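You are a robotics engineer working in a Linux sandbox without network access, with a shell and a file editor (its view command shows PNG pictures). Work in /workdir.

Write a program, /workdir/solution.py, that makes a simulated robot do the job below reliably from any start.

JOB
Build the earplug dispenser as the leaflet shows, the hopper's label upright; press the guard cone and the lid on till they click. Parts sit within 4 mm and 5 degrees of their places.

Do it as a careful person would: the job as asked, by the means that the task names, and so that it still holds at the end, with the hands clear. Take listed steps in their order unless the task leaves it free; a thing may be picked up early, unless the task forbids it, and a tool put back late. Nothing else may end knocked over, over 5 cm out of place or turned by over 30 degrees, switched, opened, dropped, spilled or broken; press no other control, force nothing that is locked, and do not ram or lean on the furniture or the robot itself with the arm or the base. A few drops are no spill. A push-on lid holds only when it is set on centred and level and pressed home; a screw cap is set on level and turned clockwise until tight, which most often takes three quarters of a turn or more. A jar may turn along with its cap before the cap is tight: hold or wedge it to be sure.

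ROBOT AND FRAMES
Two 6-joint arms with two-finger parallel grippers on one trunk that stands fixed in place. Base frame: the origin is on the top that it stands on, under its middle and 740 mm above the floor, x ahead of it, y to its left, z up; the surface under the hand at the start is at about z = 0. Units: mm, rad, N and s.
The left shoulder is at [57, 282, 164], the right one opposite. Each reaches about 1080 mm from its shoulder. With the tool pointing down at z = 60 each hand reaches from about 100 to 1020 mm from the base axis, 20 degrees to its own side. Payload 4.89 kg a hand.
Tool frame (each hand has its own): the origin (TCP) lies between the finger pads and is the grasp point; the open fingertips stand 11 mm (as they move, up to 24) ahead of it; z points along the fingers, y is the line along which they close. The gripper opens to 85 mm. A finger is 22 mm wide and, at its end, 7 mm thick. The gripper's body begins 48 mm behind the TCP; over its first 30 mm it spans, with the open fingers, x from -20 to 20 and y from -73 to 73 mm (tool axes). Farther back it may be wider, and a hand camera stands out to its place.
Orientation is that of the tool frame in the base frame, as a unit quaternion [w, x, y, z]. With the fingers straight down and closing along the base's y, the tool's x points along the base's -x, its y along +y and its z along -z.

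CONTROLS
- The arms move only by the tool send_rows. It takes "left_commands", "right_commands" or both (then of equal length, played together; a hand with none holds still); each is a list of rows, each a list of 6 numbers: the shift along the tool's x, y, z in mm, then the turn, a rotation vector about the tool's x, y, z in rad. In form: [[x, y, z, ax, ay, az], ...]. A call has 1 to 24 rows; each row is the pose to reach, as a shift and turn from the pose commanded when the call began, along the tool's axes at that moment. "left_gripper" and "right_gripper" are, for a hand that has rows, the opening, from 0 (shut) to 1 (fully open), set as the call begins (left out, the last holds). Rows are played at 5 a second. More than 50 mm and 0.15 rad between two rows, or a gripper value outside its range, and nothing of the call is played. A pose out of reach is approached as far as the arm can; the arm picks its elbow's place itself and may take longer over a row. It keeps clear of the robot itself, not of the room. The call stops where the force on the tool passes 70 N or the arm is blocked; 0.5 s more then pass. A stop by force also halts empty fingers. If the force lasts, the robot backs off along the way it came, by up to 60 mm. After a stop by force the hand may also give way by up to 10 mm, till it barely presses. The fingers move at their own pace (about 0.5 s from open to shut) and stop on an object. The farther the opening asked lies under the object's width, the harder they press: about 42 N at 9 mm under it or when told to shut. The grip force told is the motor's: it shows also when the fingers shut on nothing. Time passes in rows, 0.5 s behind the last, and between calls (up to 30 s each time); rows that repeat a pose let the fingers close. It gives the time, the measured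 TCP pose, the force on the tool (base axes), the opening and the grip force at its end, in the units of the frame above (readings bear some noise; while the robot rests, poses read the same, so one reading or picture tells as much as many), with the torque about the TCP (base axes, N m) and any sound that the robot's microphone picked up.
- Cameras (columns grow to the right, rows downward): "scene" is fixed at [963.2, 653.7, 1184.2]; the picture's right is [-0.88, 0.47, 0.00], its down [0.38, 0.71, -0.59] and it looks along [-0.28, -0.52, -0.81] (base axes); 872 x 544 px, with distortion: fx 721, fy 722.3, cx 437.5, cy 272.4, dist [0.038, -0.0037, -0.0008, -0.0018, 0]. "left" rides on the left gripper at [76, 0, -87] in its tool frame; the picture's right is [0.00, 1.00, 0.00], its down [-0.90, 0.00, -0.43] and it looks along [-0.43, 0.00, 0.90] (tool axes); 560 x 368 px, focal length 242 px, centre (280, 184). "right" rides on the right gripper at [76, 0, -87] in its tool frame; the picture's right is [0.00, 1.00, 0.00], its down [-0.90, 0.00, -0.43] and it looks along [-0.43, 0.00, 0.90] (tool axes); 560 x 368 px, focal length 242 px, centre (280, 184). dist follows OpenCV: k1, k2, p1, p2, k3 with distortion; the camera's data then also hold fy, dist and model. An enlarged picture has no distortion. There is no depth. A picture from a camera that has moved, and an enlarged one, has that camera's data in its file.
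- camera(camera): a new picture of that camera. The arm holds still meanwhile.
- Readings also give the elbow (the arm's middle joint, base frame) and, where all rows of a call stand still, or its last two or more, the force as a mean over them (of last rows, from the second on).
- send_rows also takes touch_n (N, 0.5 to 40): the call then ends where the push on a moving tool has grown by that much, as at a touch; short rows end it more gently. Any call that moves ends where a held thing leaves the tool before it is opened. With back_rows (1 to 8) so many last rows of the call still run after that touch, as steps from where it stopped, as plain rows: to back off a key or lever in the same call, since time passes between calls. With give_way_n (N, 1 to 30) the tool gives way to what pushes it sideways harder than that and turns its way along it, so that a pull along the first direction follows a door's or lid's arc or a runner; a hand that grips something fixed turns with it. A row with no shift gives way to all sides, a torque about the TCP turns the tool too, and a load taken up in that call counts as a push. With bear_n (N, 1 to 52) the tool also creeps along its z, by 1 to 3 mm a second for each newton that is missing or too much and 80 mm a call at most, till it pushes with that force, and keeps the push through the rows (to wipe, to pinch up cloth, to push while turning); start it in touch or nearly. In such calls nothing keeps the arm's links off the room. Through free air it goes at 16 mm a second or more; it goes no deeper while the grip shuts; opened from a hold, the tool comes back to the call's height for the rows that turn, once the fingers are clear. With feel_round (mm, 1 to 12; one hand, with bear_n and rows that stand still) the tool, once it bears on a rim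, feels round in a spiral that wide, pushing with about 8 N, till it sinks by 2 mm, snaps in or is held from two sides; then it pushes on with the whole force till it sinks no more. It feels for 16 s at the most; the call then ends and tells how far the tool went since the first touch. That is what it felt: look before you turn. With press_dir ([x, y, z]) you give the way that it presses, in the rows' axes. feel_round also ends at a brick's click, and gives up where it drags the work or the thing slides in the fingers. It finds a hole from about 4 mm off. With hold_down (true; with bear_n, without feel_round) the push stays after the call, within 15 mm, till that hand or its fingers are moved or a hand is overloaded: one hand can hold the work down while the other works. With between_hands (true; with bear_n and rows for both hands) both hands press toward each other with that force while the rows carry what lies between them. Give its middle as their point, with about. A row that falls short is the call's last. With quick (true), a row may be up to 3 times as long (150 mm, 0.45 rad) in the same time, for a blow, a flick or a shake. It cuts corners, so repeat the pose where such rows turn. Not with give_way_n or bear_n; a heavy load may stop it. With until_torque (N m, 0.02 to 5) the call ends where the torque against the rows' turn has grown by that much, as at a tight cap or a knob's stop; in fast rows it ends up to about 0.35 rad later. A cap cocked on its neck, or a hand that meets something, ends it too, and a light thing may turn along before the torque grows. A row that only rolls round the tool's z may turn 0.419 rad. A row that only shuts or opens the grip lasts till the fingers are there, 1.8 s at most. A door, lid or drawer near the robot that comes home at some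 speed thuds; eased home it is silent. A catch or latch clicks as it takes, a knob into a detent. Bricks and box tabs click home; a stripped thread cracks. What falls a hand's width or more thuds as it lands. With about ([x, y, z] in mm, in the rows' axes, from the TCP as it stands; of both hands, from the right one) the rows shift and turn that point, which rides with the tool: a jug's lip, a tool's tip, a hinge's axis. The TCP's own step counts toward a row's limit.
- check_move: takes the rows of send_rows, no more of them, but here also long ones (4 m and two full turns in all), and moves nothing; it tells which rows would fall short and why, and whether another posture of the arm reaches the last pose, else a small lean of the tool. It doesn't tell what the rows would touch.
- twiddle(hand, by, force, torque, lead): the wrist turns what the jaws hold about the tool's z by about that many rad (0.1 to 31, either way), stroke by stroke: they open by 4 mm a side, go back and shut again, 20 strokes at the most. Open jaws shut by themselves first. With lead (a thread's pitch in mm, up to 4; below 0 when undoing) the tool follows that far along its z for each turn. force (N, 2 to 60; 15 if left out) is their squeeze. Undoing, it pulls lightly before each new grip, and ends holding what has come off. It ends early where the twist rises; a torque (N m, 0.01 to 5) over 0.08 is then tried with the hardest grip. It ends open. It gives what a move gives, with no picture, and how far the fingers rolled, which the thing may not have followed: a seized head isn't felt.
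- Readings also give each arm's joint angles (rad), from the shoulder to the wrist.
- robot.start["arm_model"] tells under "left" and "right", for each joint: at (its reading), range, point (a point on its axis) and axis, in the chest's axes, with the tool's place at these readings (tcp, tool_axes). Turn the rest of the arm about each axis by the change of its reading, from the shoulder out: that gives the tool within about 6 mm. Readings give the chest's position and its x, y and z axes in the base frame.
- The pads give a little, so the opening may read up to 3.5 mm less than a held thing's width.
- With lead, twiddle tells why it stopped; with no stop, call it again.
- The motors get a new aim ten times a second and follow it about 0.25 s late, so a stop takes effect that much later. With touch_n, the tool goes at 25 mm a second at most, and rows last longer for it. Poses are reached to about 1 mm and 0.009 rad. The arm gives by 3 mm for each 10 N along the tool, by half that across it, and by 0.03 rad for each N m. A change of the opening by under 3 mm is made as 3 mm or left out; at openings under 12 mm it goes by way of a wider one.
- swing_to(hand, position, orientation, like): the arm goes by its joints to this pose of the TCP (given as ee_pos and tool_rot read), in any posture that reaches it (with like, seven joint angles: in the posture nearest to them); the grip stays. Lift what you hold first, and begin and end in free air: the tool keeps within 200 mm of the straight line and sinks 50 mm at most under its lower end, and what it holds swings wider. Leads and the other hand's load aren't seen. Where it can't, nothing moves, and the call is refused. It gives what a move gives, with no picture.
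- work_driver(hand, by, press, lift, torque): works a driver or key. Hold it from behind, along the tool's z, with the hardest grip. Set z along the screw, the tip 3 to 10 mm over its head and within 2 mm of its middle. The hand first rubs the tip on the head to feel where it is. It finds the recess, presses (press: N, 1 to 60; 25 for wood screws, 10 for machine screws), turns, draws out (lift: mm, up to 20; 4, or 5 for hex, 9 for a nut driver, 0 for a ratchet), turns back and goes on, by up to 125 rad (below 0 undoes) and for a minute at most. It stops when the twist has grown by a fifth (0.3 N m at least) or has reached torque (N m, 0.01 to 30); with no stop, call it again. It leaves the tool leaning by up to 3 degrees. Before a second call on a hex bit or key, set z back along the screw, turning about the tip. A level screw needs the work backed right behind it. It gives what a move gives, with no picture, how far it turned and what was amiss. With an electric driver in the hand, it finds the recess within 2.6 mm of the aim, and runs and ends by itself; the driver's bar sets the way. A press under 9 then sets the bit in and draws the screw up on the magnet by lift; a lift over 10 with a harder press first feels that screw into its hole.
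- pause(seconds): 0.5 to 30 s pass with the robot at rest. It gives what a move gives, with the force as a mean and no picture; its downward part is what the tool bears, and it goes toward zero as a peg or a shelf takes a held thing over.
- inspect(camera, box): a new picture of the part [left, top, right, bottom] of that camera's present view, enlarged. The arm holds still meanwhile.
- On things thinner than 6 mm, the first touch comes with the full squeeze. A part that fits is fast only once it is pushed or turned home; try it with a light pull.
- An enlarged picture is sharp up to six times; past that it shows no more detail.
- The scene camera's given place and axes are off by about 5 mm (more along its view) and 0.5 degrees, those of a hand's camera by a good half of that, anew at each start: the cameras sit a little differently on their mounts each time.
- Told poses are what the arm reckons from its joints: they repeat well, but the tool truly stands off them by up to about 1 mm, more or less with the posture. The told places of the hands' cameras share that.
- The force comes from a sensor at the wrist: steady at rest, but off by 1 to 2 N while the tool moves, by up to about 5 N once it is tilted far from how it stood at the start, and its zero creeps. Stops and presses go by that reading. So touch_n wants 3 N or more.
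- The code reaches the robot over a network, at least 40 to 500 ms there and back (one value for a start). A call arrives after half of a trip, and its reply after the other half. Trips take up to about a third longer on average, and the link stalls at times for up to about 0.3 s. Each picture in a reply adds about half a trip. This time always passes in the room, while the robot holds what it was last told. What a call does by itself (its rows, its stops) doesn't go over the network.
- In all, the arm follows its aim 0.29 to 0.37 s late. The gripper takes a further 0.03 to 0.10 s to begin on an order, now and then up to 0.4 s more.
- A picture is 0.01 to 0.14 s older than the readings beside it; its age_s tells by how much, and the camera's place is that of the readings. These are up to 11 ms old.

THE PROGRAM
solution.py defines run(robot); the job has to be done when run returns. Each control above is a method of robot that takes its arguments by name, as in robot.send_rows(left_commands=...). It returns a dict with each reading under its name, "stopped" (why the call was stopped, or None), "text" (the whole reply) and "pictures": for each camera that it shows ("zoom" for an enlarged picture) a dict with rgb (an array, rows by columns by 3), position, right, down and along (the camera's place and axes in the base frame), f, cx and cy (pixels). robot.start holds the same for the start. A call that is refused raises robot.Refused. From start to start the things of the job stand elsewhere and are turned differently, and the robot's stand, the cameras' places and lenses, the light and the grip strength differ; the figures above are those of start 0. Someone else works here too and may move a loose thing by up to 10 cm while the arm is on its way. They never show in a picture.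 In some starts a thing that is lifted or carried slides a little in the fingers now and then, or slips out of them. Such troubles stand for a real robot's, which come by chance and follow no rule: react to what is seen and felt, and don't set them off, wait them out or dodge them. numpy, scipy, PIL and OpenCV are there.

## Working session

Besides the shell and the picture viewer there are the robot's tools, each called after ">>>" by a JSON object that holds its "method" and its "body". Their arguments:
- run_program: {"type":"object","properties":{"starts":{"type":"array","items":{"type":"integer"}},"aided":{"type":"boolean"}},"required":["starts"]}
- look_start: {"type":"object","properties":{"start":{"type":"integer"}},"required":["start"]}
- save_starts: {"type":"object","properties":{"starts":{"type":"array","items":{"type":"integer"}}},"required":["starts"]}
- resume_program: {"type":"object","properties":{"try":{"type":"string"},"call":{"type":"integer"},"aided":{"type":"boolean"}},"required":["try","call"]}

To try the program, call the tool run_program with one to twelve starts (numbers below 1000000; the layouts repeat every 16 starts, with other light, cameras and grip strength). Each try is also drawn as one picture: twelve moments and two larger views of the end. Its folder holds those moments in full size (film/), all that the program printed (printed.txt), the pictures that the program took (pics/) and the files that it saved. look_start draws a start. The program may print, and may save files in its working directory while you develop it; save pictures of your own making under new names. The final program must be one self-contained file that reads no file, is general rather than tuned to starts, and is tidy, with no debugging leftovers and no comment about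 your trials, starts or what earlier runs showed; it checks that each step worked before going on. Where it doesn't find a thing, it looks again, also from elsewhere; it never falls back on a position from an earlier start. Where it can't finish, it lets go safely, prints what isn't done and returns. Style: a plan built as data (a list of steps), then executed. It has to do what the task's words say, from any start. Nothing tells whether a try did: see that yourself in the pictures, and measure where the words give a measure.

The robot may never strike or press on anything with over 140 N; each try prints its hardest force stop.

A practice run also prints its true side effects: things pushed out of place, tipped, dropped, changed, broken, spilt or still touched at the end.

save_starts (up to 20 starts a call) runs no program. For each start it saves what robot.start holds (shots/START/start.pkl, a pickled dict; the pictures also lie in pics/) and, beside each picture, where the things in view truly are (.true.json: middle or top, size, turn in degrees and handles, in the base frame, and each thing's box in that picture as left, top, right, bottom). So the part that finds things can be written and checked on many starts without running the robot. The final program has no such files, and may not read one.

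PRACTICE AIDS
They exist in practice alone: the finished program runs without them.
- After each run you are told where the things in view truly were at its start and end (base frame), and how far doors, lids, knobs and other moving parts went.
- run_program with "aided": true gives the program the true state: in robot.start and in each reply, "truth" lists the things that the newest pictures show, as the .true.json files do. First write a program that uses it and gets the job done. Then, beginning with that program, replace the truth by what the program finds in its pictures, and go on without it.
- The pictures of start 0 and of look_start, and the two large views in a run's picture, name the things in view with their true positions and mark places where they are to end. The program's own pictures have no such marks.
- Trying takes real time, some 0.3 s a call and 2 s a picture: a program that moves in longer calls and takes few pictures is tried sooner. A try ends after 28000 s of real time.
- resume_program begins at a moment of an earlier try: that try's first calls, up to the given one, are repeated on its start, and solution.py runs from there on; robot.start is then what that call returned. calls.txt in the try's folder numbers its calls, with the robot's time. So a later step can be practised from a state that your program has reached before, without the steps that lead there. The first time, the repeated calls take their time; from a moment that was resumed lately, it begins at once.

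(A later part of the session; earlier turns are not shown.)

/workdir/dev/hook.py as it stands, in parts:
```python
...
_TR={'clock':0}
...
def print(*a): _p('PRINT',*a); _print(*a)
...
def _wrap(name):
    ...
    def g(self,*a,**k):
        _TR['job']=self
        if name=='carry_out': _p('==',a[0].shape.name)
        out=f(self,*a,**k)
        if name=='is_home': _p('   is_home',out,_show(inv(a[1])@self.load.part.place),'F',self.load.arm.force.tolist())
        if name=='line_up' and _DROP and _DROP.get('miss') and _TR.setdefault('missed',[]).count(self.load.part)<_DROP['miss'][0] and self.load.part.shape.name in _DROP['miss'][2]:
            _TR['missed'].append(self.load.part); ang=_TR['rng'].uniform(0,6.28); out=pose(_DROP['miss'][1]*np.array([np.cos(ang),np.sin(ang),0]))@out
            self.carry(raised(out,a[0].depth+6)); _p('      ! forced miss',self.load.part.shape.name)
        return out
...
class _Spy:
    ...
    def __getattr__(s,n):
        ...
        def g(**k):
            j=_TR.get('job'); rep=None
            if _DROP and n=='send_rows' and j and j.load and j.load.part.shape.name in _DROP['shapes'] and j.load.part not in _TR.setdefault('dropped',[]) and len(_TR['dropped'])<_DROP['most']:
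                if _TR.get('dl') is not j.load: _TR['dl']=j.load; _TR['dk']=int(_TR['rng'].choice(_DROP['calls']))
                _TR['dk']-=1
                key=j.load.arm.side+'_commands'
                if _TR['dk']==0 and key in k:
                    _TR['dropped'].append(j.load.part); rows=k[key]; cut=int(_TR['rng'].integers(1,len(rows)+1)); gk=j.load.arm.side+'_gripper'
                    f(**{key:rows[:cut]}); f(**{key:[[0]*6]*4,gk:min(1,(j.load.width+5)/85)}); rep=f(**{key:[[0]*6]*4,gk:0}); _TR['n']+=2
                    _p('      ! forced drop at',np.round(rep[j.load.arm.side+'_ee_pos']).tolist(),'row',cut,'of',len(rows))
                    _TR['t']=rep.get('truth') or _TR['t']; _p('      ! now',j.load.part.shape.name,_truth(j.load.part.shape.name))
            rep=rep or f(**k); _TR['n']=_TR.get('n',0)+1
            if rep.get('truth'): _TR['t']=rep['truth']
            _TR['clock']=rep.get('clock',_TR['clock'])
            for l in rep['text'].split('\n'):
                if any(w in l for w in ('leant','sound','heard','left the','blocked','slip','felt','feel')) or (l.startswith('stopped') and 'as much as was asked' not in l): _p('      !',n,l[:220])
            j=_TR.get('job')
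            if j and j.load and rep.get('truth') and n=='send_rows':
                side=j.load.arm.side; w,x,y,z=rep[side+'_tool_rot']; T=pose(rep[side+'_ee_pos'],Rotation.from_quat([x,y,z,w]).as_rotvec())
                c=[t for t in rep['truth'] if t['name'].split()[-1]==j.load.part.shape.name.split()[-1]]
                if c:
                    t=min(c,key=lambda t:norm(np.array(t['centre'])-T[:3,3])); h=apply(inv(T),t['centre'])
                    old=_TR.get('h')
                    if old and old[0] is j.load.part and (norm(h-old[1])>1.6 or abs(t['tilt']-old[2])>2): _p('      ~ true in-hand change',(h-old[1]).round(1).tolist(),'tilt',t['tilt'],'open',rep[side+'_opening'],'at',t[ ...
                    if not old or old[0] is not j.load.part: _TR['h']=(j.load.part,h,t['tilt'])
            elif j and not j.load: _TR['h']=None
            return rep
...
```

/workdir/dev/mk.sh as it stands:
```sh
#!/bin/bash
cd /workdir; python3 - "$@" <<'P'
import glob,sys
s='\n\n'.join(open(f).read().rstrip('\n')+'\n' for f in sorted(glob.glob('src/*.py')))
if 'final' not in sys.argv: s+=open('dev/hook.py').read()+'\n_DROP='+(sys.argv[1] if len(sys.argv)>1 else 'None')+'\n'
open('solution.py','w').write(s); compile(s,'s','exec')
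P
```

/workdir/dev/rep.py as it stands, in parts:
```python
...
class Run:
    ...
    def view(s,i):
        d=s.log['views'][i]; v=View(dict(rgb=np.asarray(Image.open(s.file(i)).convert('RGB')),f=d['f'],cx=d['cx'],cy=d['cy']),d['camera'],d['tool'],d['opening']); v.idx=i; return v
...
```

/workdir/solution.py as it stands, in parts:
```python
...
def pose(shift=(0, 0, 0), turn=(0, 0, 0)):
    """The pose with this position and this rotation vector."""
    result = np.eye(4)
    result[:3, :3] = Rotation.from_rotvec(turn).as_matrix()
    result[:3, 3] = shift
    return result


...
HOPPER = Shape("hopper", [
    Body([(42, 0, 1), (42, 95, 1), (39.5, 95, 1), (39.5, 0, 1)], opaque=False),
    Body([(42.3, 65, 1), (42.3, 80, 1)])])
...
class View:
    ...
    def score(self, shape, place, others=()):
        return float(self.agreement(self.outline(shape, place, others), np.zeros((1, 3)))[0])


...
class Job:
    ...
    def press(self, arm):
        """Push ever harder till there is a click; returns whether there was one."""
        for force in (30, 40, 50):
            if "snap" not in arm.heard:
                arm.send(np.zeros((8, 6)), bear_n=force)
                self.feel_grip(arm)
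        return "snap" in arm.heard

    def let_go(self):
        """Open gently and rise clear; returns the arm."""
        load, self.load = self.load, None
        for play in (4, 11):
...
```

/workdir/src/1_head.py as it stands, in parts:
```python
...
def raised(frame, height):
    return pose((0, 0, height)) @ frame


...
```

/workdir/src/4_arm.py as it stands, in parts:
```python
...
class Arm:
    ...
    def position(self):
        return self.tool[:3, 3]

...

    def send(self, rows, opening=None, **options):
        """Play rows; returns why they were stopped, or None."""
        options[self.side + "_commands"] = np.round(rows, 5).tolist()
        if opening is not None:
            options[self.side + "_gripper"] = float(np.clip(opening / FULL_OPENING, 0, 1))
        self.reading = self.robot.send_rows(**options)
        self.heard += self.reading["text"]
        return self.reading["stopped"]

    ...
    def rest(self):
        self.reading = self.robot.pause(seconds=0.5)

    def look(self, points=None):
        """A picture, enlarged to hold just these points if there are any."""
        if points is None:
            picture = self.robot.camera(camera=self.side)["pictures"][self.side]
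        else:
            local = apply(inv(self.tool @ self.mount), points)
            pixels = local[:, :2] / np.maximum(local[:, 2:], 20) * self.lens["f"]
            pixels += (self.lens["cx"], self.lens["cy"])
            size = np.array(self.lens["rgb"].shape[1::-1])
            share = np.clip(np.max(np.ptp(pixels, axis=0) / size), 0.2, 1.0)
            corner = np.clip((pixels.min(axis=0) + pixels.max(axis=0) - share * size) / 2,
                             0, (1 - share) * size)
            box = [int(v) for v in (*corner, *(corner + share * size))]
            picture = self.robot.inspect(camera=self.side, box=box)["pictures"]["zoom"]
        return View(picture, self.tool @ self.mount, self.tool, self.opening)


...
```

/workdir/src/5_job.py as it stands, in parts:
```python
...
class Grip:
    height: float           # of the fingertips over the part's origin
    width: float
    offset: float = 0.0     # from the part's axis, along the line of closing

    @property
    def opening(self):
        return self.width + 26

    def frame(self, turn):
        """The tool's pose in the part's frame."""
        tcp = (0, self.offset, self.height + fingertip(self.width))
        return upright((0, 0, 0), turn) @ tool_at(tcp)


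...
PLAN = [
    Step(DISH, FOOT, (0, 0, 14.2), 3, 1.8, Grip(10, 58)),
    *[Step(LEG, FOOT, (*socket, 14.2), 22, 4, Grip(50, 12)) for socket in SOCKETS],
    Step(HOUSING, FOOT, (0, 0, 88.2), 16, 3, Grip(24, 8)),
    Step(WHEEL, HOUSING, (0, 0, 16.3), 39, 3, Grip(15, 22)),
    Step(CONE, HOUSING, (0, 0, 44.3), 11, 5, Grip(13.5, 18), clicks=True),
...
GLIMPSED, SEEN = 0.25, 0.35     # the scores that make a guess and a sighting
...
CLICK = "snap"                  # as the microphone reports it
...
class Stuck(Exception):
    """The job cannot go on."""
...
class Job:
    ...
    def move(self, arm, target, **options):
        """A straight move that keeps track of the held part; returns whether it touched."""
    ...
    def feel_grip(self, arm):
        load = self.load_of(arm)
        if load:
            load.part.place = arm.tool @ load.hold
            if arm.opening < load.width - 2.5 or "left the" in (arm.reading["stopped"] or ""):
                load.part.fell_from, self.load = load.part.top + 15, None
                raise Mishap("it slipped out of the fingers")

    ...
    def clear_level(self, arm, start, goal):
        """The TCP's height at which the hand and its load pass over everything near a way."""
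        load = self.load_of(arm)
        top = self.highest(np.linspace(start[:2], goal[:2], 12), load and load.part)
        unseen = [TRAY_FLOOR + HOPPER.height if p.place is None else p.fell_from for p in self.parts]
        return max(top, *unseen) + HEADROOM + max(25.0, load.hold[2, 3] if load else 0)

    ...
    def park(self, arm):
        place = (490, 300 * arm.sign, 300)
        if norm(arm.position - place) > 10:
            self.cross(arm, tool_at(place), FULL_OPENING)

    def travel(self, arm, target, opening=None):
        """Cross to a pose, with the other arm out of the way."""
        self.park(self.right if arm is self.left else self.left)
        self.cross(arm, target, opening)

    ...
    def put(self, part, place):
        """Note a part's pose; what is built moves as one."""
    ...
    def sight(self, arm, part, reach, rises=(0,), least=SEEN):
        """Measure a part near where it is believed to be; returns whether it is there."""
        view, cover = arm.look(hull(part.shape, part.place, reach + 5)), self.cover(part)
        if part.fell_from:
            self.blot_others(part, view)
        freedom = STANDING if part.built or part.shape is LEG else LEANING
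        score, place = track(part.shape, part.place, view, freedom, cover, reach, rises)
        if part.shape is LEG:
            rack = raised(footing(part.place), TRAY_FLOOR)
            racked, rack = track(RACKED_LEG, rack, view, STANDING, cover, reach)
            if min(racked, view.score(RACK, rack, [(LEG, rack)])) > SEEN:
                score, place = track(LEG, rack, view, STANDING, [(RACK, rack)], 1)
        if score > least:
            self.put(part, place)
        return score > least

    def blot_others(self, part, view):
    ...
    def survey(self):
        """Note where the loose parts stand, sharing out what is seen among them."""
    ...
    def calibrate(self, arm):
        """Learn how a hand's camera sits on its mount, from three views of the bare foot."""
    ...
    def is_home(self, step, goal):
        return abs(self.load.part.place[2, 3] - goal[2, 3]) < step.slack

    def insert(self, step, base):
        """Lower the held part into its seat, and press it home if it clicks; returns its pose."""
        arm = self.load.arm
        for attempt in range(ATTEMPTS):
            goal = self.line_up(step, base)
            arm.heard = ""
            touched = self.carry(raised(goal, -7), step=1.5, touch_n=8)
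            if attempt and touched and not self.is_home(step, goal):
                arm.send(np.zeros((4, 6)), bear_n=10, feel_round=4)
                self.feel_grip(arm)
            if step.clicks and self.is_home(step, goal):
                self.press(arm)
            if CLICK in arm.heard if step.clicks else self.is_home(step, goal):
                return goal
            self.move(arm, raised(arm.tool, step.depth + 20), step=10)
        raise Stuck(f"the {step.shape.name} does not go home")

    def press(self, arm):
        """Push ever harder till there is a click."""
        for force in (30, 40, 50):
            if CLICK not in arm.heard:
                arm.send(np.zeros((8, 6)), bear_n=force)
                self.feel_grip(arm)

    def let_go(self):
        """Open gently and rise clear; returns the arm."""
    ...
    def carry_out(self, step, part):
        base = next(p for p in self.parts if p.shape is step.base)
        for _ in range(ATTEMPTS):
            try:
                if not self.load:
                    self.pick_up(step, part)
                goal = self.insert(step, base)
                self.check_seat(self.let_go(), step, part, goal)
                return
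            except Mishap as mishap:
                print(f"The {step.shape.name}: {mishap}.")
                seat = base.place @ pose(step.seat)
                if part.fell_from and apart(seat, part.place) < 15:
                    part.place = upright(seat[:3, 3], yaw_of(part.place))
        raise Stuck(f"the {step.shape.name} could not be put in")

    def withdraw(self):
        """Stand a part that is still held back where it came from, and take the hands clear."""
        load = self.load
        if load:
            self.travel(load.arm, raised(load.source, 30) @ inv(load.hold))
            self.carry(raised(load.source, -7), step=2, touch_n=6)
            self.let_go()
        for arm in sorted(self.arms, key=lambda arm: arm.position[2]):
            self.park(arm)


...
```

```bash
cd /workdir && python3 - <<'E'
p='src/5_job.py'; s=open(p).read()
s=s.replace('''        if score > least:
            self.put(part, place)
        return score > least
''','''        if part.shape is HOPPER and not part.built:
            overturned = place @ pose((0, 0, HOPPER.height), (np.pi, 0, 0))
            if view.score(HOPPER, overturned, cover) > max(score + 0.05, SEEN):
                raise Stuck("the hopper stands with its label upside down")
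        if score > least:
            self.put(part, place)
        return score > least
''')
open(p,'w').write(s)
E
dev/mk.sh "dict(shapes=[],calls=[1],most=0,miss=(1,3.5,['catch dish','leg','wheel housing','metering wheel','guard cone','hopper','lid']))"; tail -2 solution.py
```

```text
_DROP=dict(shapes=[],calls=[1],most=0,miss=(1,3.5,['catch dish','leg','wheel housing','metering wheel','guard cone','hopper','lid']))
```

>>> {"method": "run_program", "body": {"starts": [46,47,48], "aided": true}}

```text
start 46: the program ran to its end; ended at 756 s after 334 calls; force stops 0; side effects: none; picture: runs/016_start46/film.png
truly, at the start (base frame, mm): dispenser foot middle [513.0, -45.0, 18.0], turned -147.0 degrees; dispenser leg middle [651.0, -380.0, 49.0], turned 90.0 degrees; dispenser leg middle [652.0, -320.0, 49.0], turned 90.0 degrees; dispenser leg middle [652.0, -260.0, 49.0], turned 90.0 degrees; catch dish middle [567.0, -243.0, 16.0], turned 90.0 degrees; wheel housing middle [496.0, -344.0, 32.0], turned 90.0 degrees; metering wheel middle [593.0, 181.0, 18.0], turned 89.0 degrees; clear hopper middle [477.0, 310.0, 52.0], turned -92.0 degrees; guard cone middle [595.0, 291.0, 18.0], turned 89.0 degrees; hopper lid middle [473.0, 183.0, 21.0], turned 89.0 degrees; leg tray middle [567.0, -305.0, 12.0], turned 90.0 degrees; hopper tray middle [524.0, 238.0, 6.0], turned 89.0 degrees; leaflet middle [237.0, -30.0, 133.0], turned 97.0 degrees
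truly, at the end (base frame, mm): dispenser foot middle [513.0, -45.0, 18.0], turned -147.0 degrees; dispenser leg middle [538.0, 5.0, 59.0], turned 121.0 degrees; dispenser leg middle [457.0, -48.0, 59.0], turned 134.0 degrees; dispenser leg middle [543.0, -92.0, 59.0], turned 91.0 degrees; catch dish middle [512.0, -45.0, 26.0], turned 78.0 degrees; wheel housing middle [502.0, -45.0, 116.0], turned 93.0 degrees; metering wheel middle [513.0, -44.0, 118.0], turned 93.0 degrees; clear hopper middle [512.0, -45.0, 166.0], turned -89.0 degrees; guard cone middle [513.0, -45.0, 146.0], turned 94.0 degrees; hopper lid middle [512.0, -45.0, 223.0], turned 91.0 degrees; hopper tray middle [524.0, 238.0, 6.0], turned 89.0 degrees; leg tray middle [567.0, -305.0, 12.0], turned 90.0 degrees; leaflet middle [237.0, -30.0, 133.0], turned 97.0 degrees
The leg: it did not stay in its seat.
The wheel housing: it did not stay in its seat.
The metering wheel: it did not stay in its seat.
The dispenser is built.

start 47: the program ran to its end; ended at 678 s after 326 calls; force stops 0; side effects: none; picture: runs/016_start47/film.png
truly, at the start (base frame, mm): dispenser foot middle [630.0, -6.0, 18.0], turned -61.0 degrees; dispenser leg middle [614.0, -331.0, 49.0], turned 105.0 degrees; dispenser leg middle [598.0, -273.0, 49.0], turned 105.0 degrees; dispenser leg middle [583.0, -215.0, 49.0], turned 105.0 degrees; catch dish middle [496.0, -220.0, 16.0], turned 105.0 degrees; wheel housing middle [455.0, -337.0, 32.0], turned 105.0 degrees; metering wheel middle [615.0, 256.0, 18.0], turned 104.0 degrees; clear hopper middle [469.0, 341.0, 52.0], turned 140.0 degrees; guard cone middle [561.0, 390.0, 18.0], turned 99.0 degrees; hopper lid middle [499.0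, 225.0, 21.0], turned 104.0 degrees; leg tray middle [512.0, -280.0, 12.0], turned 105.0 degrees; hopper tray middle [533.0, 292.0, 6.0], turned 104.0 degrees; leaflet middle [204.0, -33.0, 133.0], turned 84.0 degrees
truly, at the end (base frame, mm): dispenser foot middle [630.0, -7.0, 18.0], turned -62.0 degrees; dispenser leg middle [628.0, -62.0, 59.0], turned 126.0 degrees; dispenser leg middle [679.0, 20.0, 59.0], turned 104.0 degrees; dispenser leg middle [582.0, 23.0, 59.0], turned 125.0 degrees; catch dish middle [630.0, -6.0, 26.0], turned 112.0 degrees; wheel housing middle [621.0, -1.0, 116.0], turned 58.0 degrees; metering wheel middle [630.0, -6.0, 118.0], turned 118.0 degrees; clear hopper middle [630.0, -7.0, 166.0], turned 138.0 degrees; guard cone middle [630.0, -6.0, 146.0], turned 97.0 degrees; hopper lid middle [630.0, -7.0, 223.0], turned 102.0 degrees; leg tray middle [512.0, -280.0, 12.0], turned 105.0 degrees; hopper tray middle [533.0, 292.0, 6.0], turned 104.0 degrees; leaflet middle [209.0, -32.0, 133.0], turned 85.0 degrees
The leg: it did not stay in its seat.
The wheel housing: it did not stay in its seat.
The metering wheel: it did not stay in its seat.
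The dispenser is built.

start 48: the program ran to its end; ended at 627 s after 320 calls; force stops 0; side effects: none; picture: runs/016_start48/film.png
truly, at the start (base frame, mm): dispenser foot middle [502.0, -23.0, 18.0], turned -25.0 degrees; dispenser leg middle [567.0, -385.0, 49.0], turned 95.0 degrees; dispenser leg middle [562.0, -325.0, 49.0], turned 95.0 degrees; dispenser leg middle [556.0, -266.0, 49.0], turned 95.0 degrees; catch dish middle [470.0, -257.0, 16.0], turned 95.0 degrees; wheel housing middle [409.0, -365.0, 32.0], turned 95.0 degrees; metering wheel middle [545.0, 206.0, 18.0], turned 87.0 degrees; clear hopper middle [441.0, 334.0, 52.0], turned -44.0 degrees; guard cone middle [551.0, 315.0, 18.0], turned 87.0 degrees; hopper lid middle [426.0, 211.0, 21.0], turned 87.0 degrees; hopper tray middle [478.0, 264.0, 6.0], turned 87.0 degrees; leg tray middle [476.0, -318.0, 12.0], turned 95.0 degrees; leaflet middle [189.0, -82.0, 133.0], turned 87.0 degrees
truly, at the end (base frame, mm): dispenser foot middle [502.0, -23.0, 18.0], turned -25.0 degrees; dispenser leg middle [534.0, -69.0, 59.0], turned 114.0 degrees; dispenser leg middle [527.0, 27.0, 59.0], turned 128.0 degrees; dispenser leg middle [447.0, -28.0, 59.0], turned 99.0 degrees; catch dish middle [503.0, -23.0, 26.0], turned 81.0 degrees; wheel housing middle [492.0, -24.0, 116.0], turned 95.0 degrees; metering wheel middle [503.0, -23.0, 118.0], turned 95.0 degrees; clear hopper middle [503.0, -23.0, 166.0], turned -39.0 degrees; guard cone middle [503.0, -23.0, 146.0], turned 92.0 degrees; hopper lid middle [503.0, -23.0, 223.0], turned 91.0 degrees; hopper tray middle [478.0, 264.0, 6.0], turned 87.0 degrees; leg tray middle [476.0, -318.0, 12.0], turned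 95.0 degrees; leaflet middle [207.0, -90.0, 133.0], turned 92.0 degrees
The wheel housing: it did not stay in its seat.
The metering wheel: it did not stay in its seat.
The dispenser is built.
```

```bash
cd /workdir && grep -E "==|PRINT|! |is_home" runs/016_start46/trace.txt | cut -c1-200; grep -B3 "did not stay" runs/016_start4[678]/trace.txt | cut -c1-220
```

```text
   82 #22 == catch dish
  125 #39       ! forced miss catch dish
  127 #40    is_home False [0.2, 0.3, 3.5] t[-0.4, 0.0] y-0.1 F [0.3, 0.5, 1.4]
  143 #48    is_home True [-0.3, -0.1, 0.2] t[0.3, 0.0] y0.3 F [0.4, 0.8, 1.7]
  143 #48    is_home True [-0.3, -0.1, 0.2] t[0.3, 0.0] y0.3 F [0.4, 0.8, 1.7]
  150 #53 == leg
  188 #70       ! forced miss leg
  190 #71    is_home False [0.1, 1.0, 20.5] t[-0.0, -0.4] y-0.0 F [0.6, 1.6, 0.6]
  205 #78    is_home True [0.4, 0.2, -0.2] t[0.1, 0.1] y-0.0 F [0.7, 0.8, 1.9]
  205 #78    is_home True [0.4, 0.2, -0.2] t[0.1, 0.1] y-0.0 F [0.7, 0.8, 1.9]
  212 #83 == leg
  249 #100       ! forced miss leg
  251 #101    is_home False [0.8, 0.4, 22.0] t[-0.2, 0.1] y-0.4 F [0.3, 0.1, 1.7]
  267 #109    is_home True [0.4, 0.3, -0.3] t[-0.2, 0.0] y0.2 F [0.3, 0.2, 1.5]
  267 #109    is_home True [0.4, 0.3, -0.3] t[-0.2, 0.0] y0.2 F [0.3, 0.2, 1.5]
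  275 #114 == leg
  308 #131       ! forced miss leg
  313 #132    is_home True [-0.5, 1.3, 2.6] t[0.1, -0.5] y0.5 F [-0.8, 0.8, 0.5]
  320 #137 PRINT The leg: it did not stay in its seat.
  349 #152    is_home True [0.3, 0.4, -0.0] t[-0.3, -0.1] y-0.1 F [0.1, -0.1, 1.8]
  356 #157 == wheel housing
  394 #174       ! forced miss wheel housing
  398 #175    is_home True [1.1, 1.0, 0.1] t[-0.3, -0.0] y-0.2 F [0.8, 0.8, 1.9]
  405 #180 PRINT The wheel housing: it did not stay in its seat.
  440 #195    is_home True [0.5, 0.4, -0.2] t[0.1, 0.1] y-0.0 F [-0.1, -0.3, 2.1]
  447 #200 == metering wheel
  485 #216       ! forced miss metering wheel
  494 #218    is_home True [-0.1, 0.1, -0.6] t[-0.0, 0.2] y-0.1 F [-0.2, 1.1, 1.5]
  502 #223 PRINT The metering wheel: it did not stay in its seat.
  545 #240    is_home True [0.5, -0.4, -0.6] t[-0.2, 0.2] y0.3 F [-1.0, 0.2, 1.3]
  552 #245 == guard cone
  608 #271       ! forced miss guard cone
  612 #272    is_home True [0.3, 0.1, 1.1] t[0.1, 0.1] y0.3 F [1.0, -0.1, 1.5]
  615 #273       ! send_rows heard: snap
  623 #278 == hopper
  667 #295       ! forced miss hopper
  669 #296    is_home False [0.7, -0.1, 12.7] t[-0.1, -0.2] y0.2 F [0.6, -1.0, 0.0]
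  690 #304    is_home True [0.2, -1.0, -0.2] t[-0.1, 0.3] y0.1 F [0.9, -0.5, 0.9]
  690 #304    is_home True [0.2, -1.0, -0.2] t[-0.1, 0.3] y0.1 F [0.9, -0.5, 0.9]
  697 #309 == lid
  737 #326       ! forced miss lid
  741 #327    is_home True [1.6, -1.1, 0.9] t[-0.6, 0.2] y0.2 F [0.2, -0.4, 2.4]
  743 #328       ! send_rows heard: snap
  751 #333 PRINT The dispenser is built.
runs/016_start46/trace.txt-  313 #132       ~ true in-hand change [0.3, 0.0, 0.4] tilt 3 open 12.0 at [545.0, -92.0, 62.0]
runs/016_start46/trace.txt-  313 #132    is_home True [-0.5, 1.3, 2.6] t[0.1, -0.5] y0.5 F [-0.8, 0.8, 0.5]
runs/016_start46/trace.txt-  320 #137    v45 leg 0.77 [542.2, -91.0, 14.3] t[0.8, 0.0] y2.9 moved 4.5    TRUE [538, 5, 59] t0 y123 | [457, -47, 59] t0 y133 | [543, -92, 59] t0 y93
runs/016_start46/trace.txt:  320 #137 PRINT The leg: it did not stay in its seat.
--
runs/016_start46/trace.txt-  394 #174       ! forced miss wheel housing
runs/016_start46/trace.txt-  398 #175    is_home True [1.1, 1.0, 0.1] t[-0.3, -0.0] y-0.2 F [0.8, 0.8, 1.9]
runs/016_start46/trace.txt-  405 #180    v59 wheel housing 0.65 [513.1, -43.9, 88.0] t[0.2, 0.3] y-27.1 moved 4.2    TRUE [503, -45, 116] t0 y93
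runs/016_start46/trace.txt:  405 #180 PRINT The wheel housing: it did not stay in its seat.
--
runs/016_start46/trace.txt-  485 #216       ! forced miss metering wheel
runs/016_start46/trace.txt-  494 #218    is_home True [-0.1, 0.1, -0.6] t[-0.0, 0.2] y-0.1 F [-0.2, 1.1, 1.5]
runs/016_start46/trace.txt-  502 #223    v73 metering wheel 0.86 [512.9, -44.8, 104.0] t[-0.1, -0.0] y32.2 moved 3.8    TRUE [513, -45, 118] t0 y92
runs/016_start46/trace.txt:  502 #223 PRINT The metering wheel: it did not stay in its seat.
--
runs/016_start47/trace.txt-  285 #133       ! send_rows the right upper arm leant on something, up to 11 N
runs/016_start47/trace.txt-  286 #134       ! send_rows the right upper arm leant on something, up to 11 N
runs/016_start47/trace.txt-  288 #136    v45 leg 0.71 [677.7, 19.4, 15.3] t[0.4, 0.0] y-1.8 moved 4.2    TRUE [628, -63, 59] t0 y123 | [679, 20, 59] t0 y103 | [583, 23, 59] t0 y123
runs/016_start47/trace.txt:  288 #136 PRINT The leg: it did not stay in its seat.
--
runs/016_start47/trace.txt-  363 #175       ! forced miss wheel housing
runs/016_start47/trace.txt-  368 #176    is_home True [0.3, 0.5, 0.1] t[0.2, 0.1] y0.2 F [0.6, 0.2, 1.3]
runs/016_start47/trace.txt-  374 #181    v59 wheel housing 0.54 [630.2, -7.1, 88.0] t[0.2, -0.2] y-62.2 moved 4.1    TRUE [621, -1, 116] t0 y58
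runs/016_start47/trace.txt:  374 #181 PRINT The wheel housing: it did not stay in its seat.
--
runs/016_start47/trace.txt-  449 #217       ! forced miss metering wheel
runs/016_start47/trace.txt-  457 #219    is_home True [0.2, 0.1, -0.2] t[-0.1, -0.0] y-0.0 F [0.2, 0.1, 1.3]
runs/016_start47/trace.txt-  463 #224    v73 metering wheel 0.85 [629.4, -7.6, 104.6] t[0.1, 0.1] y-2.0 moved 2.7    TRUE [630, -7, 118] t0 y118
runs/016_start47/trace.txt:  463 #224 PRINT The metering wheel: it did not stay in its seat.
--
runs/016_start48/trace.txt-  320 #162       ! forced miss wheel housing
runs/016_start48/trace.txt-  325 #163    is_home True [-0.2, -0.4, 0.4] t[0.0, 0.0] y-0.3 F [-1.1, -0.3, 1.6]
runs/016_start48/trace.txt-  331 #168    v55 wheel housing 0.63 [501.8, -23.0, 88.2] t[0.2, -0.0] y-25.2 moved 4.1    TRUE [491, -24, 116] t0 y95
runs/016_start48/trace.txt:  331 #168 PRINT The wheel housing: it did not stay in its seat.
--
runs/016_start48/trace.txt-  400 #205       ! forced miss metering wheel
runs/016_start48/trace.txt-  409 #207    is_home True [0.2, -0.3, 0.1] t[0.1, -0.1] y-0.0 F [0.2, 1.5, -0.2]
runs/016_start48/trace.txt-  414 #212    v69 metering wheel 0.84 [502.5, -23.1, 104.3] t[-0.1, 0.1] y34.4 moved 3.8    TRUE [502, -23, 118] t0 y94
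runs/016_start48/trace.txt:  414 #212 PRINT The metering wheel: it did not stay in its seat.
```

```bash
cd /workdir && cat dev/leaf.py; dev/mk.sh "dict(shapes=['metering wheel','guard cone','lid','catch dish'],calls=[3,4,4,5],most=9)"; tail -1 solution.py
```

```text
import json,glob,numpy as np,cv2
from PIL import Image
yaw=np.radians(87); u=np.array([np.cos(yaw),np.sin(yaw),0]); fw=np.array([np.sin(yaw),-np.cos(yaw),0])
c=np.array([189,-82,133.]); a=np.arctan2(265,190); v=np.cos(a)*fw-np.sin(a)*np.array([0,0,1.])
k=7; W,H=440*k,340*k
X,Y=np.meshgrid((np.arange(W)-W/2)/k,(np.arange(H)-H/2)/k)
P=(c+X[...,None]*u+Y[...,None]*v).astype('f4'); out=np.zeros((H,W,3),'u1')
for f in sorted(glob.glob('runs/002_start0/pics/0*zoom.json'))[1:]:
    j=json.load(open(f)); im=np.asarray(Image.open(f[:-4]+'png').convert('RGB')); d=P-np.array(j['position'],'f4')
    z=d@np.array(j['along'],'f4'); x=d@np.array(j['right'],'f4')/z*j['f']+j['cx']; y=d@np.array(j['down'],'f4')/z*j['f']+j['cy']
    ok=(x>2)&(y>2)&(x<im.shape[1]-3)&(y<im.shape[0]-3); r=cv2.remap(im,x.astype('f4'),y.astype('f4'),cv2.INTER_CUBIC); out[ok]=r[ok]
out=(255*(out/255.)**.6).astype('u1')
Image.fromarray(out).save('view/leafr.png'); Image.fromarray(out[300:1800,0:1700]).save('view/a.png')
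_DROP=dict(shapes=['metering wheel','guard cone','lid','catch dish'],calls=[3,4,4,5],most=9)
```

>>> {"method": "run_program", "body": {"starts": [47,48,50], "aided": true}}

```text
start 47: the program ran to its end; ended at 660 s after 299 calls; force stops 0; side effects: none; picture: runs/017_start47/film.png
truly, at the start (base frame, mm): dispenser foot middle [630.0, -6.0, 18.0], turned -61.0 degrees; dispenser leg middle [614.0, -331.0, 49.0], turned 105.0 degrees; dispenser leg middle [598.0, -273.0, 49.0], turned 105.0 degrees; dispenser leg middle [583.0, -215.0, 49.0], turned 105.0 degrees; catch dish middle [496.0, -220.0, 16.0], turned 105.0 degrees; wheel housing middle [455.0, -337.0, 32.0], turned 105.0 degrees; metering wheel middle [615.0, 256.0, 18.0], turned 104.0 degrees; clear hopper middle [469.0, 341.0, 52.0], turned 140.0 degrees; guard cone middle [561.0, 390.0, 18.0], turned 99.0 degrees; hopper lid middle [499.0, 225.0, 21.0], turned 104.0 degrees; leg tray middle [512.0, -280.0, 12.0], turned 105.0 degrees; hopper tray middle [533.0, 292.0, 6.0], turned 104.0 degrees; leaflet middle [204.0, -33.0, 133.0], turned 84.0 degrees
truly, at the end (base frame, mm): dispenser foot middle [630.0, -6.0, 18.0], turned -61.0 degrees; dispenser leg middle [582.0, 23.0, 59.0], turned 113.0 degrees; dispenser leg middle [628.0, -62.0, 59.0], turned 124.0 degrees; dispenser leg middle [679.0, 21.0, 59.0], turned 104.0 degrees; catch dish middle [630.0, -6.0, 26.0], turned 112.0 degrees; wheel housing middle [621.0, -1.0, 116.0], turned 59.0 degrees; metering wheel middle [630.0, -6.0, 118.0], turned 118.0 degrees; clear hopper middle [630.0, -6.0, 166.0], turned 139.0 degrees; guard cone middle [630.0, -6.0, 146.0], turned 101.0 degrees; hopper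 lid middle [630.0, -6.0, 223.0], turned 103.0 degrees; leg tray middle [512.0, -280.0, 12.0], turned 105.0 degrees; hopper tray middle [533.0, 292.0, 6.0], turned 104.0 degrees; leaflet middle [209.0, -32.0, 133.0], turned 85.0 degrees
The catch dish: it slipped out of the fingers.
The metering wheel: it slipped out of the fingers.
The guard cone: it slipped out of the fingers.
The lid: it slipped out of the fingers.
The dispenser is built.

start 48: the program ran to its end; ended at 669 s after 311 calls; force stops 0; side effects: disp lid is still touched; picture: runs/017_start48/film.png
truly, at the start (base frame, mm): dispenser foot middle [502.0, -23.0, 18.0], turned -25.0 degrees; dispenser leg middle [567.0, -385.0, 49.0], turned 95.0 degrees; dispenser leg middle [562.0, -325.0, 49.0], turned 95.0 degrees; dispenser leg middle [556.0, -266.0, 49.0], turned 95.0 degrees; catch dish middle [470.0, -257.0, 16.0], turned 95.0 degrees; wheel housing middle [409.0, -365.0, 32.0], turned 95.0 degrees; metering wheel middle [545.0, 206.0, 18.0], turned 87.0 degrees; clear hopper middle [441.0, 334.0, 52.0], turned -44.0 degrees; guard cone middle [551.0, 315.0, 18.0], turned 87.0 degrees; hopper lid middle [426.0, 211.0, 21.0], turned 87.0 degrees; hopper tray middle [478.0, 264.0, 6.0], turned 87.0 degrees; leg tray middle [476.0, -318.0, 12.0], turned 95.0 degrees; leaflet middle [189.0, -82.0, 133.0], turned 87.0 degrees
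truly, at the end (base frame, mm): dispenser foot middle [503.0, -24.0, 18.0], turned -25.0 degrees; dispenser leg middle [526.0, 27.0, 59.0], turned 136.0 degrees; dispenser leg middle [535.0, -69.0, 59.0], turned 109.0 degrees; dispenser leg middle [447.0, -29.0, 59.0], turned 143.0 degrees; catch dish middle [503.0, -25.0, 26.0], turned 82.0 degrees; wheel housing middle [492.0, -25.0, 116.0], turned 95.0 degrees; metering wheel middle [503.0, -24.0, 118.0], turned 96.0 degrees; clear hopper middle [425.0, 209.0, 73.0], turned -45.0 degrees; guard cone middle [503.0, -24.0, 146.0], turned 92.0 degrees; hopper lid middle [425.0, 210.0, 130.0], turned 86.0 degrees; hopper tray middle [478.0, 264.0, 6.0], turned 87.0 degrees; leg tray middle [476.0, -318.0, 12.0], turned 95.0 degrees; leaflet middle [208.0, -90.0, 133.0], turned 92.0 degrees
The catch dish: it slipped out of the fingers.
The metering wheel: it slipped out of the fingers.
Stopped, as the lid does not go home. Not put in: lid.
The hands are not clear: the hand met something on its way down.

start 50: the program ran to its end; ended at 646 s after 275 calls; force stops 0; side effects: none; picture: runs/017_start50/film.png
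truly, at the start (base frame, mm): dispenser foot middle [573.0, -3.0, 18.0], turned 70.0 degrees; dispenser leg middle [599.0, -386.0, 49.0], turned 97.0 degrees; dispenser leg middle [592.0, -326.0, 49.0], turned 97.0 degrees; dispenser leg middle [584.0, -267.0, 49.0], turned 97.0 degrees; catch dish middle [497.0, -261.0, 16.0], turned 97.0 degrees; wheel housing middle [441.0, -371.0, 32.0], turned 97.0 degrees; metering wheel middle [585.0, 188.0, 18.0], turned 80.0 degrees; clear hopper middle [499.0, 334.0, 52.0], turned 18.0 degrees; guard cone middle [604.0, 296.0, 18.0], turned 80.0 degrees; hopper lid middle [467.0, 208.0, 21.0], turned 80.0 degrees; hopper tray middle [526.0, 255.0, 6.0], turned 80.0 degrees; leg tray middle [505.0, -323.0, 12.0], turned 97.0 degrees; leaflet middle [222.0, -94.0, 133.0], turned 90.0 degrees
truly, at the end (base frame, mm): dispenser foot middle [573.0, -3.0, 18.0], turned 70.0 degrees; dispenser leg middle [582.0, -58.0, 59.0], turned 101.0 degrees; dispenser leg middle [520.0, 16.0, 59.0], turned 118.0 degrees; dispenser leg middle [616.0, 32.0, 59.0], turned 117.0 degrees; catch dish middle [573.0, -3.0, 26.0], turned 115.0 degrees; wheel housing middle [563.0, 0.0, 116.0], turned 70.0 degrees; metering wheel middle [573.0, -3.0, 118.0], turned 10.0 degrees; clear hopper middle [573.0, -3.0, 166.0], turned 20.0 degrees; guard cone middle [573.0, -3.0, 146.0], turned 102.0 degrees; hopper lid middle [573.0, -3.0, 223.0], turned 78.0 degrees; leg tray middle [505.0, -323.0, 12.0], turned 97.0 degrees; hopper tray middle [526.0, 255.0, 6.0], turned 80.0 degrees; leaflet middle [222.0, -94.0, 133.0], turned 90.0 degrees
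The catch dish: it slipped out of the fingers.
The metering wheel: it slipped out of the fingers.
The guard cone: it slipped out of the fingers.
The dispenser is built.
```

```bash
cd /workdir && sed -n '/== lid/,$p' runs/017_start48/trace.txt | cut -c1-200 | head -60; grep -n "snap" runs/017_start48/trace.txt; sed -n '/== guard cone/,/== hopper/p' runs/017_start48/trace.txt | cut -c1-200
```

```text
  519 #242 == lid
  530 #246    v78 lid 0.72 [425.5, 210.9, 4.0] t[0.2, 0.0] y-0.0 moved 2.3    TRUE [426, 211, 21] t0 y87
  535 #249    v79 lid 0.63 [425.7, 210.8, 4.2] t[0.1, 0.1] y0.0 moved 0.4    TRUE [426, 211, 21] t0 y87
  540 #252    v80 held lid 0.60 [425.4, 210.7, 33.9] t[0.1, 0.2] y-0.1 change [-0.0, -0.2, 0.0] [0.0, 0.1, 0.1]    TRUE [425, 211, 50] t0 y87
  547 #255    v81 held lid 0.57 [502.6, -23.3, 248.4] t[-0.0, -0.1] y4.8 change [-0.0, 0.0, -0.0] [0.0, -0.0, -0.0]    TRUE [502, -24, 265] t0 y92
  547 #256    v82 hopper 0.62 [502.6, -22.8, 118.1] t[0.1, -0.0] y4.6 moved 0.4    TRUE [502, -23, 166] t0 y-39
  551 #258    v83 held lid 0.58 [502.8, -22.7, 219.6] t[-0.0, -0.0] y4.8 change [-0.0, 0.0, 0.0] [0.0, 0.0, -0.0]    TRUE [502, -23, 236] t0 y92
  551 #260       ! forced drop at [503.0, -24.0, 245.0] row 13 of 16
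  551 #260       ! now lid [502, -24, 223] t0 y91
  560 #261    is_home True [0.8, -1.0, 0.4] t[-0.0, -0.0] y-0.4 F [0.1, -0.4, 0.4]
  565 #263       ~ true in-hand change [0.8, -0.1, -1.7] tilt 0 open 26.0 at [504.0, -25.0, 222.0]
  571 #268    v84 held lid 0.62 [502.2, -23.0, 249.9] t[0.1, -0.2] y4.7 change [0.5, -0.1, -1.6] [-0.2, 0.5, 0.0]    TRUE [502, -23, 266] t0 y91
  571 #269    v85 hopper 0.37 [502.9, -22.1, 118.1] t[0.0, 0.1] y4.6 moved 0.7    TRUE [502, -23, 209] t0 y-39
  575 #271    v86 held lid 0.61 [502.4, -22.1, 218.5] t[0.1, -0.2] y4.7 change [0.0, -0.0, -0.0] [0.0, -0.0, -0.0]    TRUE [502, -22, 235] t0 y91
  580 #272    is_home True [0.3, -0.1, 0.1] t[0.1, -0.1] y-0.2 F [-0.8, 0.6, 0.7]
  580 #272    is_home True [0.3, -0.1, 0.1] t[0.1, -0.1] y-0.2 F [-0.8, 0.6, 0.7]
  591 #279    v87 held lid 0.61 [502.3, -22.4, 248.1] t[0.2, 0.1] y4.4 change [-0.0, -0.0, -0.1] [0.0, 0.1, -0.0]    TRUE [502, -22, 265] t0 y91
  591 #280    v88 hopper 0.37 [503.0, -21.8, 118.1] t[-0.1, -0.0] y4.6 moved 0.3    TRUE [502, -22, 208] t0 y-40
  595 #282    v89 held lid 0.61 [503.2, -21.9, 219.5] t[0.2, 0.1] y4.9 change [-0.0, 0.0, 0.0] [0.1, -0.0, -0.0]    TRUE [503, -22, 236] t0 y91
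  600 #283    is_home True [0.5, -0.5, 0.1] t[0.2, 0.1] y0.0 F [0.1, -0.6, -0.2]
  600 #283    is_home True [0.5, -0.5, 0.1] t[0.2, 0.1] y0.0 F [0.1, -0.6, -0.2]
  611 #290    v90 held lid 0.61 [502.8, -22.1, 247.8] t[-0.1, 0.1] y4.6 change [0.0, -0.0, -0.1] [-0.0, 0.0, 0.0]    TRUE [503, -22, 264] t0 y91
  611 #291    v91 hopper 0.40 [503.1, -22.0, 118.1] t[0.1, 0.0] y4.6 moved 0.2    TRUE [503, -22, 207] t0 y-40
  615 #293    v92 held lid 0.60 [503.2, -22.4, 219.1] t[-0.1, 0.1] y4.6 change [0.0, 0.0, 0.0] [0.0, -0.1, -0.0]    TRUE [503, -22, 236] t0 y91
  620 #294    is_home True [0.0, -0.0, 0.1] t[0.1, -0.1] y0.0 F [-0.3, 0.3, -0.1]
  620 #294    is_home True [0.0, -0.0, 0.1] t[0.1, -0.1] y0.0 F [-0.3, 0.3, -0.1]
  631 #301    v93 held lid 0.61 [503.4, -21.5, 248.1] t[0.1, -0.2] y4.6 change [0.0, 0.0, -0.0] [0.1, -0.0, -0.0]    TRUE [503, -22, 264] t0 y91
  631 #302    v94 hopper 0.38 [507.8, -21.2, 118.0] t[-0.0, -0.1] y4.6 moved 4.7    TRUE [503, -21, 207] t0 y-40
  635 #304    v95 held lid 0.61 [508.0, -22.0, 220.0] t[-0.3, 0.1] y4.7 change [0.0, 0.0, 0.0] [0.0, -0.1, -0.0]    TRUE [507, -22, 236] t0 y91
  638 #305    is_home False [0.8, -1.0, 13.8] t[-0.8, 0.0] y0.1 F [-0.5, -0.2, 0.4]
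  655 #306    is_home False [1.5, -1.1, 13.4] t[-0.6, 0.1] y-0.4 F [0.0, -0.3, 8.5]
  657 #307 PRINT Stopped, as the lid does not go home. Not put in: lid.
  669 #311 PRINT The hands are not clear: the hand met something on its way down.
  669 #311 end, cpu 136
125:  467 #215       ! send_rows heard: snap
  428 #196 == guard cone
  435 #199    v64 guard cone 0.76 [551.2, 315.5, 4.4] t[0.1, 0.0] y0.0 moved 4.0    TRUE [551, 315, 18] t0 y87
  442 #202    v65 guard cone 0.67 [551.1, 315.4, 4.3] t[0.2, -0.0] y-0.0 moved 0.2    TRUE [551, 315, 18] t0 y87
  446 #205    v66 held guard cone 0.54 [551.2, 315.2, 33.9] t[0.3, 0.1] y-0.1 change [-0.2, -0.2, -0.1] [0.1, 0.3, 0.1]    TRUE [551, 315, 48] t0 y87
  453 #208    v67 held guard cone 0.54 [502.2, -22.6, 178.0] t[0.3, -0.1] y4.7 change [-0.1, -0.1, 0.0] [-0.1, 0.1, 0.0]    TRUE [502, -23, 192] t0 y92
  453 #209    v68 wheel housing 0.60 [503.0, -23.4, 88.1] t[0.0, 0.0] y-25.4 moved 0.5    TRUE [492, -24, 116] t0 y95
  456 #211    v69 held guard cone 0.50 [503.2, -24.1, 150.2] t[-0.0, 0.2] y4.7 change [0.1, 0.0, -0.1] [0.0, -0.0, -0.0]    TRUE [503, -24, 164] t0 y92
  456 #213       ! forced drop at [503.0, -24.0, 172.0] row 14 of 19
  456 #213       ! now guard cone [503, -23, 147] t0 y91
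  465 #214    is_home True [0.7, -0.3, 1.4] t[-0.1, -0.0] y-0.2 F [0.0, -0.6, -0.3]
  467 #215       ! send_rows heard: snap
  474 #220    v70 guard cone 0.68 [502.0, -23.1, 132.8] t[0.2, 0.0] y4.6 moved 1.0    TRUE [502, -23, 146] t0 y91
  474 #220 == hopper
```

```bash
cd /workdir && python3 - <<'E'
import re
def sub(p,a,b):
    s=open(p).read(); assert s.count(a)==1,(p,a,s.count(a)); open(p,'w').write(s.replace(a,b))
A='src/4_arm.py'; J='src/5_job.py'
sub(A,'''    def send(self, rows, opening=None, **options):
''','''    def call(self, control, **arguments):
        """Use one of the robot's controls, and keep what its reply tells of sounds."""
        reply = getattr(self.robot, control)(**arguments)
        self.heard += reply["text"]
        return reply

    def send(self, rows, opening=None, **options):
''')
sub(A,'''        self.reading = self.robot.send_rows(**options)
        self.heard += self.reading["text"]
''','''        self.reading = self.call("send_rows", **options)
''')
sub(A,'self.robot.pause(seconds=0.5)','self.call("pause", seconds=0.5)')
sub(A,'self.robot.camera(camera=self.side)','self.call("camera", camera=self.side)')
sub(A,'self.robot.inspect(camera=self.side, box=box)','self.call("inspect", camera=self.side, box=box)')
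sub(A,'''    @property
    def force(self):
        return np.array(self.reading[self.side + "_contact_force"])

''','')
sub(J,'''            arm.heard = ""
            touched''','''            touched''')
sub(J,'''            if step.clicks and self.is_home(step, goal):
                self.press(arm)
            if CLICK in arm.heard if step.clicks else self.is_home(step, goal):
                return goal
''','''            if self.is_home(step, goal) and (not step.clicks or self.press(arm)):
                return goal
''')
sub(J,'''        """Push ever harder till there is a click."""
        for force in (30, 40, 50):
            if CLICK not in arm.heard:
                arm.send(np.zeros((8, 6)), bear_n=force)
                self.feel_grip(arm)
''','''        """Push ever harder till there is a click; returns whether there was one."""
        for force in (30, 40, 50):
            if not self.has_clicked():
                arm.send(np.zeros((8, 6)), bear_n=force)
                self.feel_grip(arm)
        return self.has_clicked()

    def has_clicked(self):
        return any(CLICK in arm.heard for arm in self.arms)
''')
sub(J,'''        base = next(p for p in self.parts if p.shape is step.base)
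''','''        """Do one step of the plan, anew after a mishap."""
        base = next(p for p in self.parts if p.shape is step.base)
        self.left.heard = self.right.heard = ""
''')
s=open(J).read()
i=s.index('    def withdraw(self):')
s=s[:i]+'''    def build(self):
        self.survey()
        for arm in self.arms:
            self.calibrate(arm)
        for step, part in zip(PLAN, self.parts[1:]):
            self.carry_out(step, part)

    def put_back(self):
        """Lower a part that is still held onto the place it came from, and let go."""
        if self.load:
            arm, tool = self.load.arm, self.load.source @ inv(self.load.hold)
            level = self.clear_level(arm, arm.position, tool[:3, 3])
            self.travel(arm, raised(tool, level - tool[2, 3]))
            self.move(arm, raised(tool, -7), step=3, touch_n=6)
            self.let_go()

    def withdraw(self):
        for arm in sorted(self.arms, key=lambda arm: arm.position[2]):
            self.park(arm)


def run(robot):
    job = Job(robot)
    for stage in (job.build, job.put_back, job.withdraw):
        try:
            stage()
        except (Stuck, Mishap, robot.Refused) as trouble:
            print(f"Could not {stage.__name__.replace('_', ' ')}: {trouble}.")
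    missing = ", ".join(part.shape.name for part in job.parts if not part.built)
    print(f"Not put in: {missing}." if missing else "The dispenser is built.")
'''
open(J,'w').write(s)
sub('dev/hook.py',''','F',self.load.arm.force.tolist())''',')')
sub('dev/hook.py','''f(**{key:rows[:cut]}); f(**{key:[[0]*6]*4,gk:min(1,(j.load.width+5)/85)}); rep=f(**{key:[[0]*6]*4,gk:0}); _TR['n']+=2''',
 '''r1=f(**{**k,key:rows[:cut]}); r2=f(**{key:[[0]*6]*4,gk:min(1,(j.load.width+5)/85)}); rep=f(**{key:[[0]*6]*4,gk:0}); _TR['n']+=2; rep['text']+=r1['text']+r2['text']''')
E
awk 'length>100 {print FILENAME":"FNR": "length": "$0}' src/*.py; grep -n "\.sign\|self.lens\|\.force" src/*.py; sed -n 1,12p runs/017_start48/calls.txt | cut -c1-200
```

```text
src/2_shapes.py:107: 106:     Body([(0, 0, 0), (4.5, 0, 0), (5.95, 1.7, 1), (5.95, 88, 0), (4.46, 90, 1), (0, 90, 0)], shiny=True)])
src/3_vision.py:53: 104:         for bodies, frame in [(shape.bodies, place), *((s.bodies, p) for s, p in others), self.gripper]:
src/3_vision.py:85: 102:         offsets = steps[1:-1] + 0.25 * (before - after) / np.minimum(before - 2 * here + after, -1e-6)
src/3_vision.py:96: 105:         points, pixels, normals = outline.points[inside], outline.pixels[inside], outline.normals[inside]
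src/3_vision.py:169: 101:         for _, start in best_shifts(shape, level, view, shifts, others, 2 if len(rises) == 1 else 1):
src/3_vision.py:178: 105:     peaks = [best_shifts(shape, tool @ pose(turn=(0, swing, 0)) @ hold, view, slides @ tool[:3, :3].T)[0]
src/4_arm.py:27: 102:         return pose(self.reading[self.side + "_ee_pos"], Rotation.from_quat([x, y, z, w]).as_rotvec())
src/5_job.py:157: 101:         unseen = [TRAY_FLOOR + HOPPER.height if p.place is None else p.fell_from for p in self.parts]
src/5_job.py:223: 101:             cover = [(shape, place) for shape, place in self.cover(other) if place is not part.place]
src/5_job.py:278: 103:         table = [[offers.get((part.shape, k), (0, None)) for k in range(len(spots))] for part in loose]
src/5_job.py:290: 102:                 score, seen = track(FOOT, guess, view, LEANING, reach=12, rises=(-5, -2.5, 0, 2.5, 5))
src/5_job.py:344: 101:         view = arm.look(np.vstack([hull(part.shape, raised(part.place, dz), 12) for dz in (0, -10)]))
src/4_arm.py:18:        self.sign = 1 if side == "left" else -1
src/4_arm.py:20:        self.lens = robot.start["pictures"][side]
src/4_arm.py:21:        self.mount = inv(self.tool) @ camera_pose(self.lens)
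src/4_arm.py:76:            pixels = local[:, :2] / np.maximum(local[:, 2:], 20) * self.lens["f"]
src/4_arm.py:77:            pixels += (self.lens["cx"], self.lens["cy"])
src/4_arm.py:78:            size = np.array(self.lens["rgb"].shape[1::-1])
src/5_job.py:174:        place = (490, 300 * arm.sign, 300)
1 2.6 s send_rows
2 2.6 s camera
3 15.3 s send_rows
4 15.4 s camera
5 28.9 s send_rows
6 28.9 s camera
7 37.0 s send_rows
8 40.7 s send_rows
9 40.8 s inspect
10 46.0 s send_rows
11 47.7 s send_rows
12 47.8 s inspect
```

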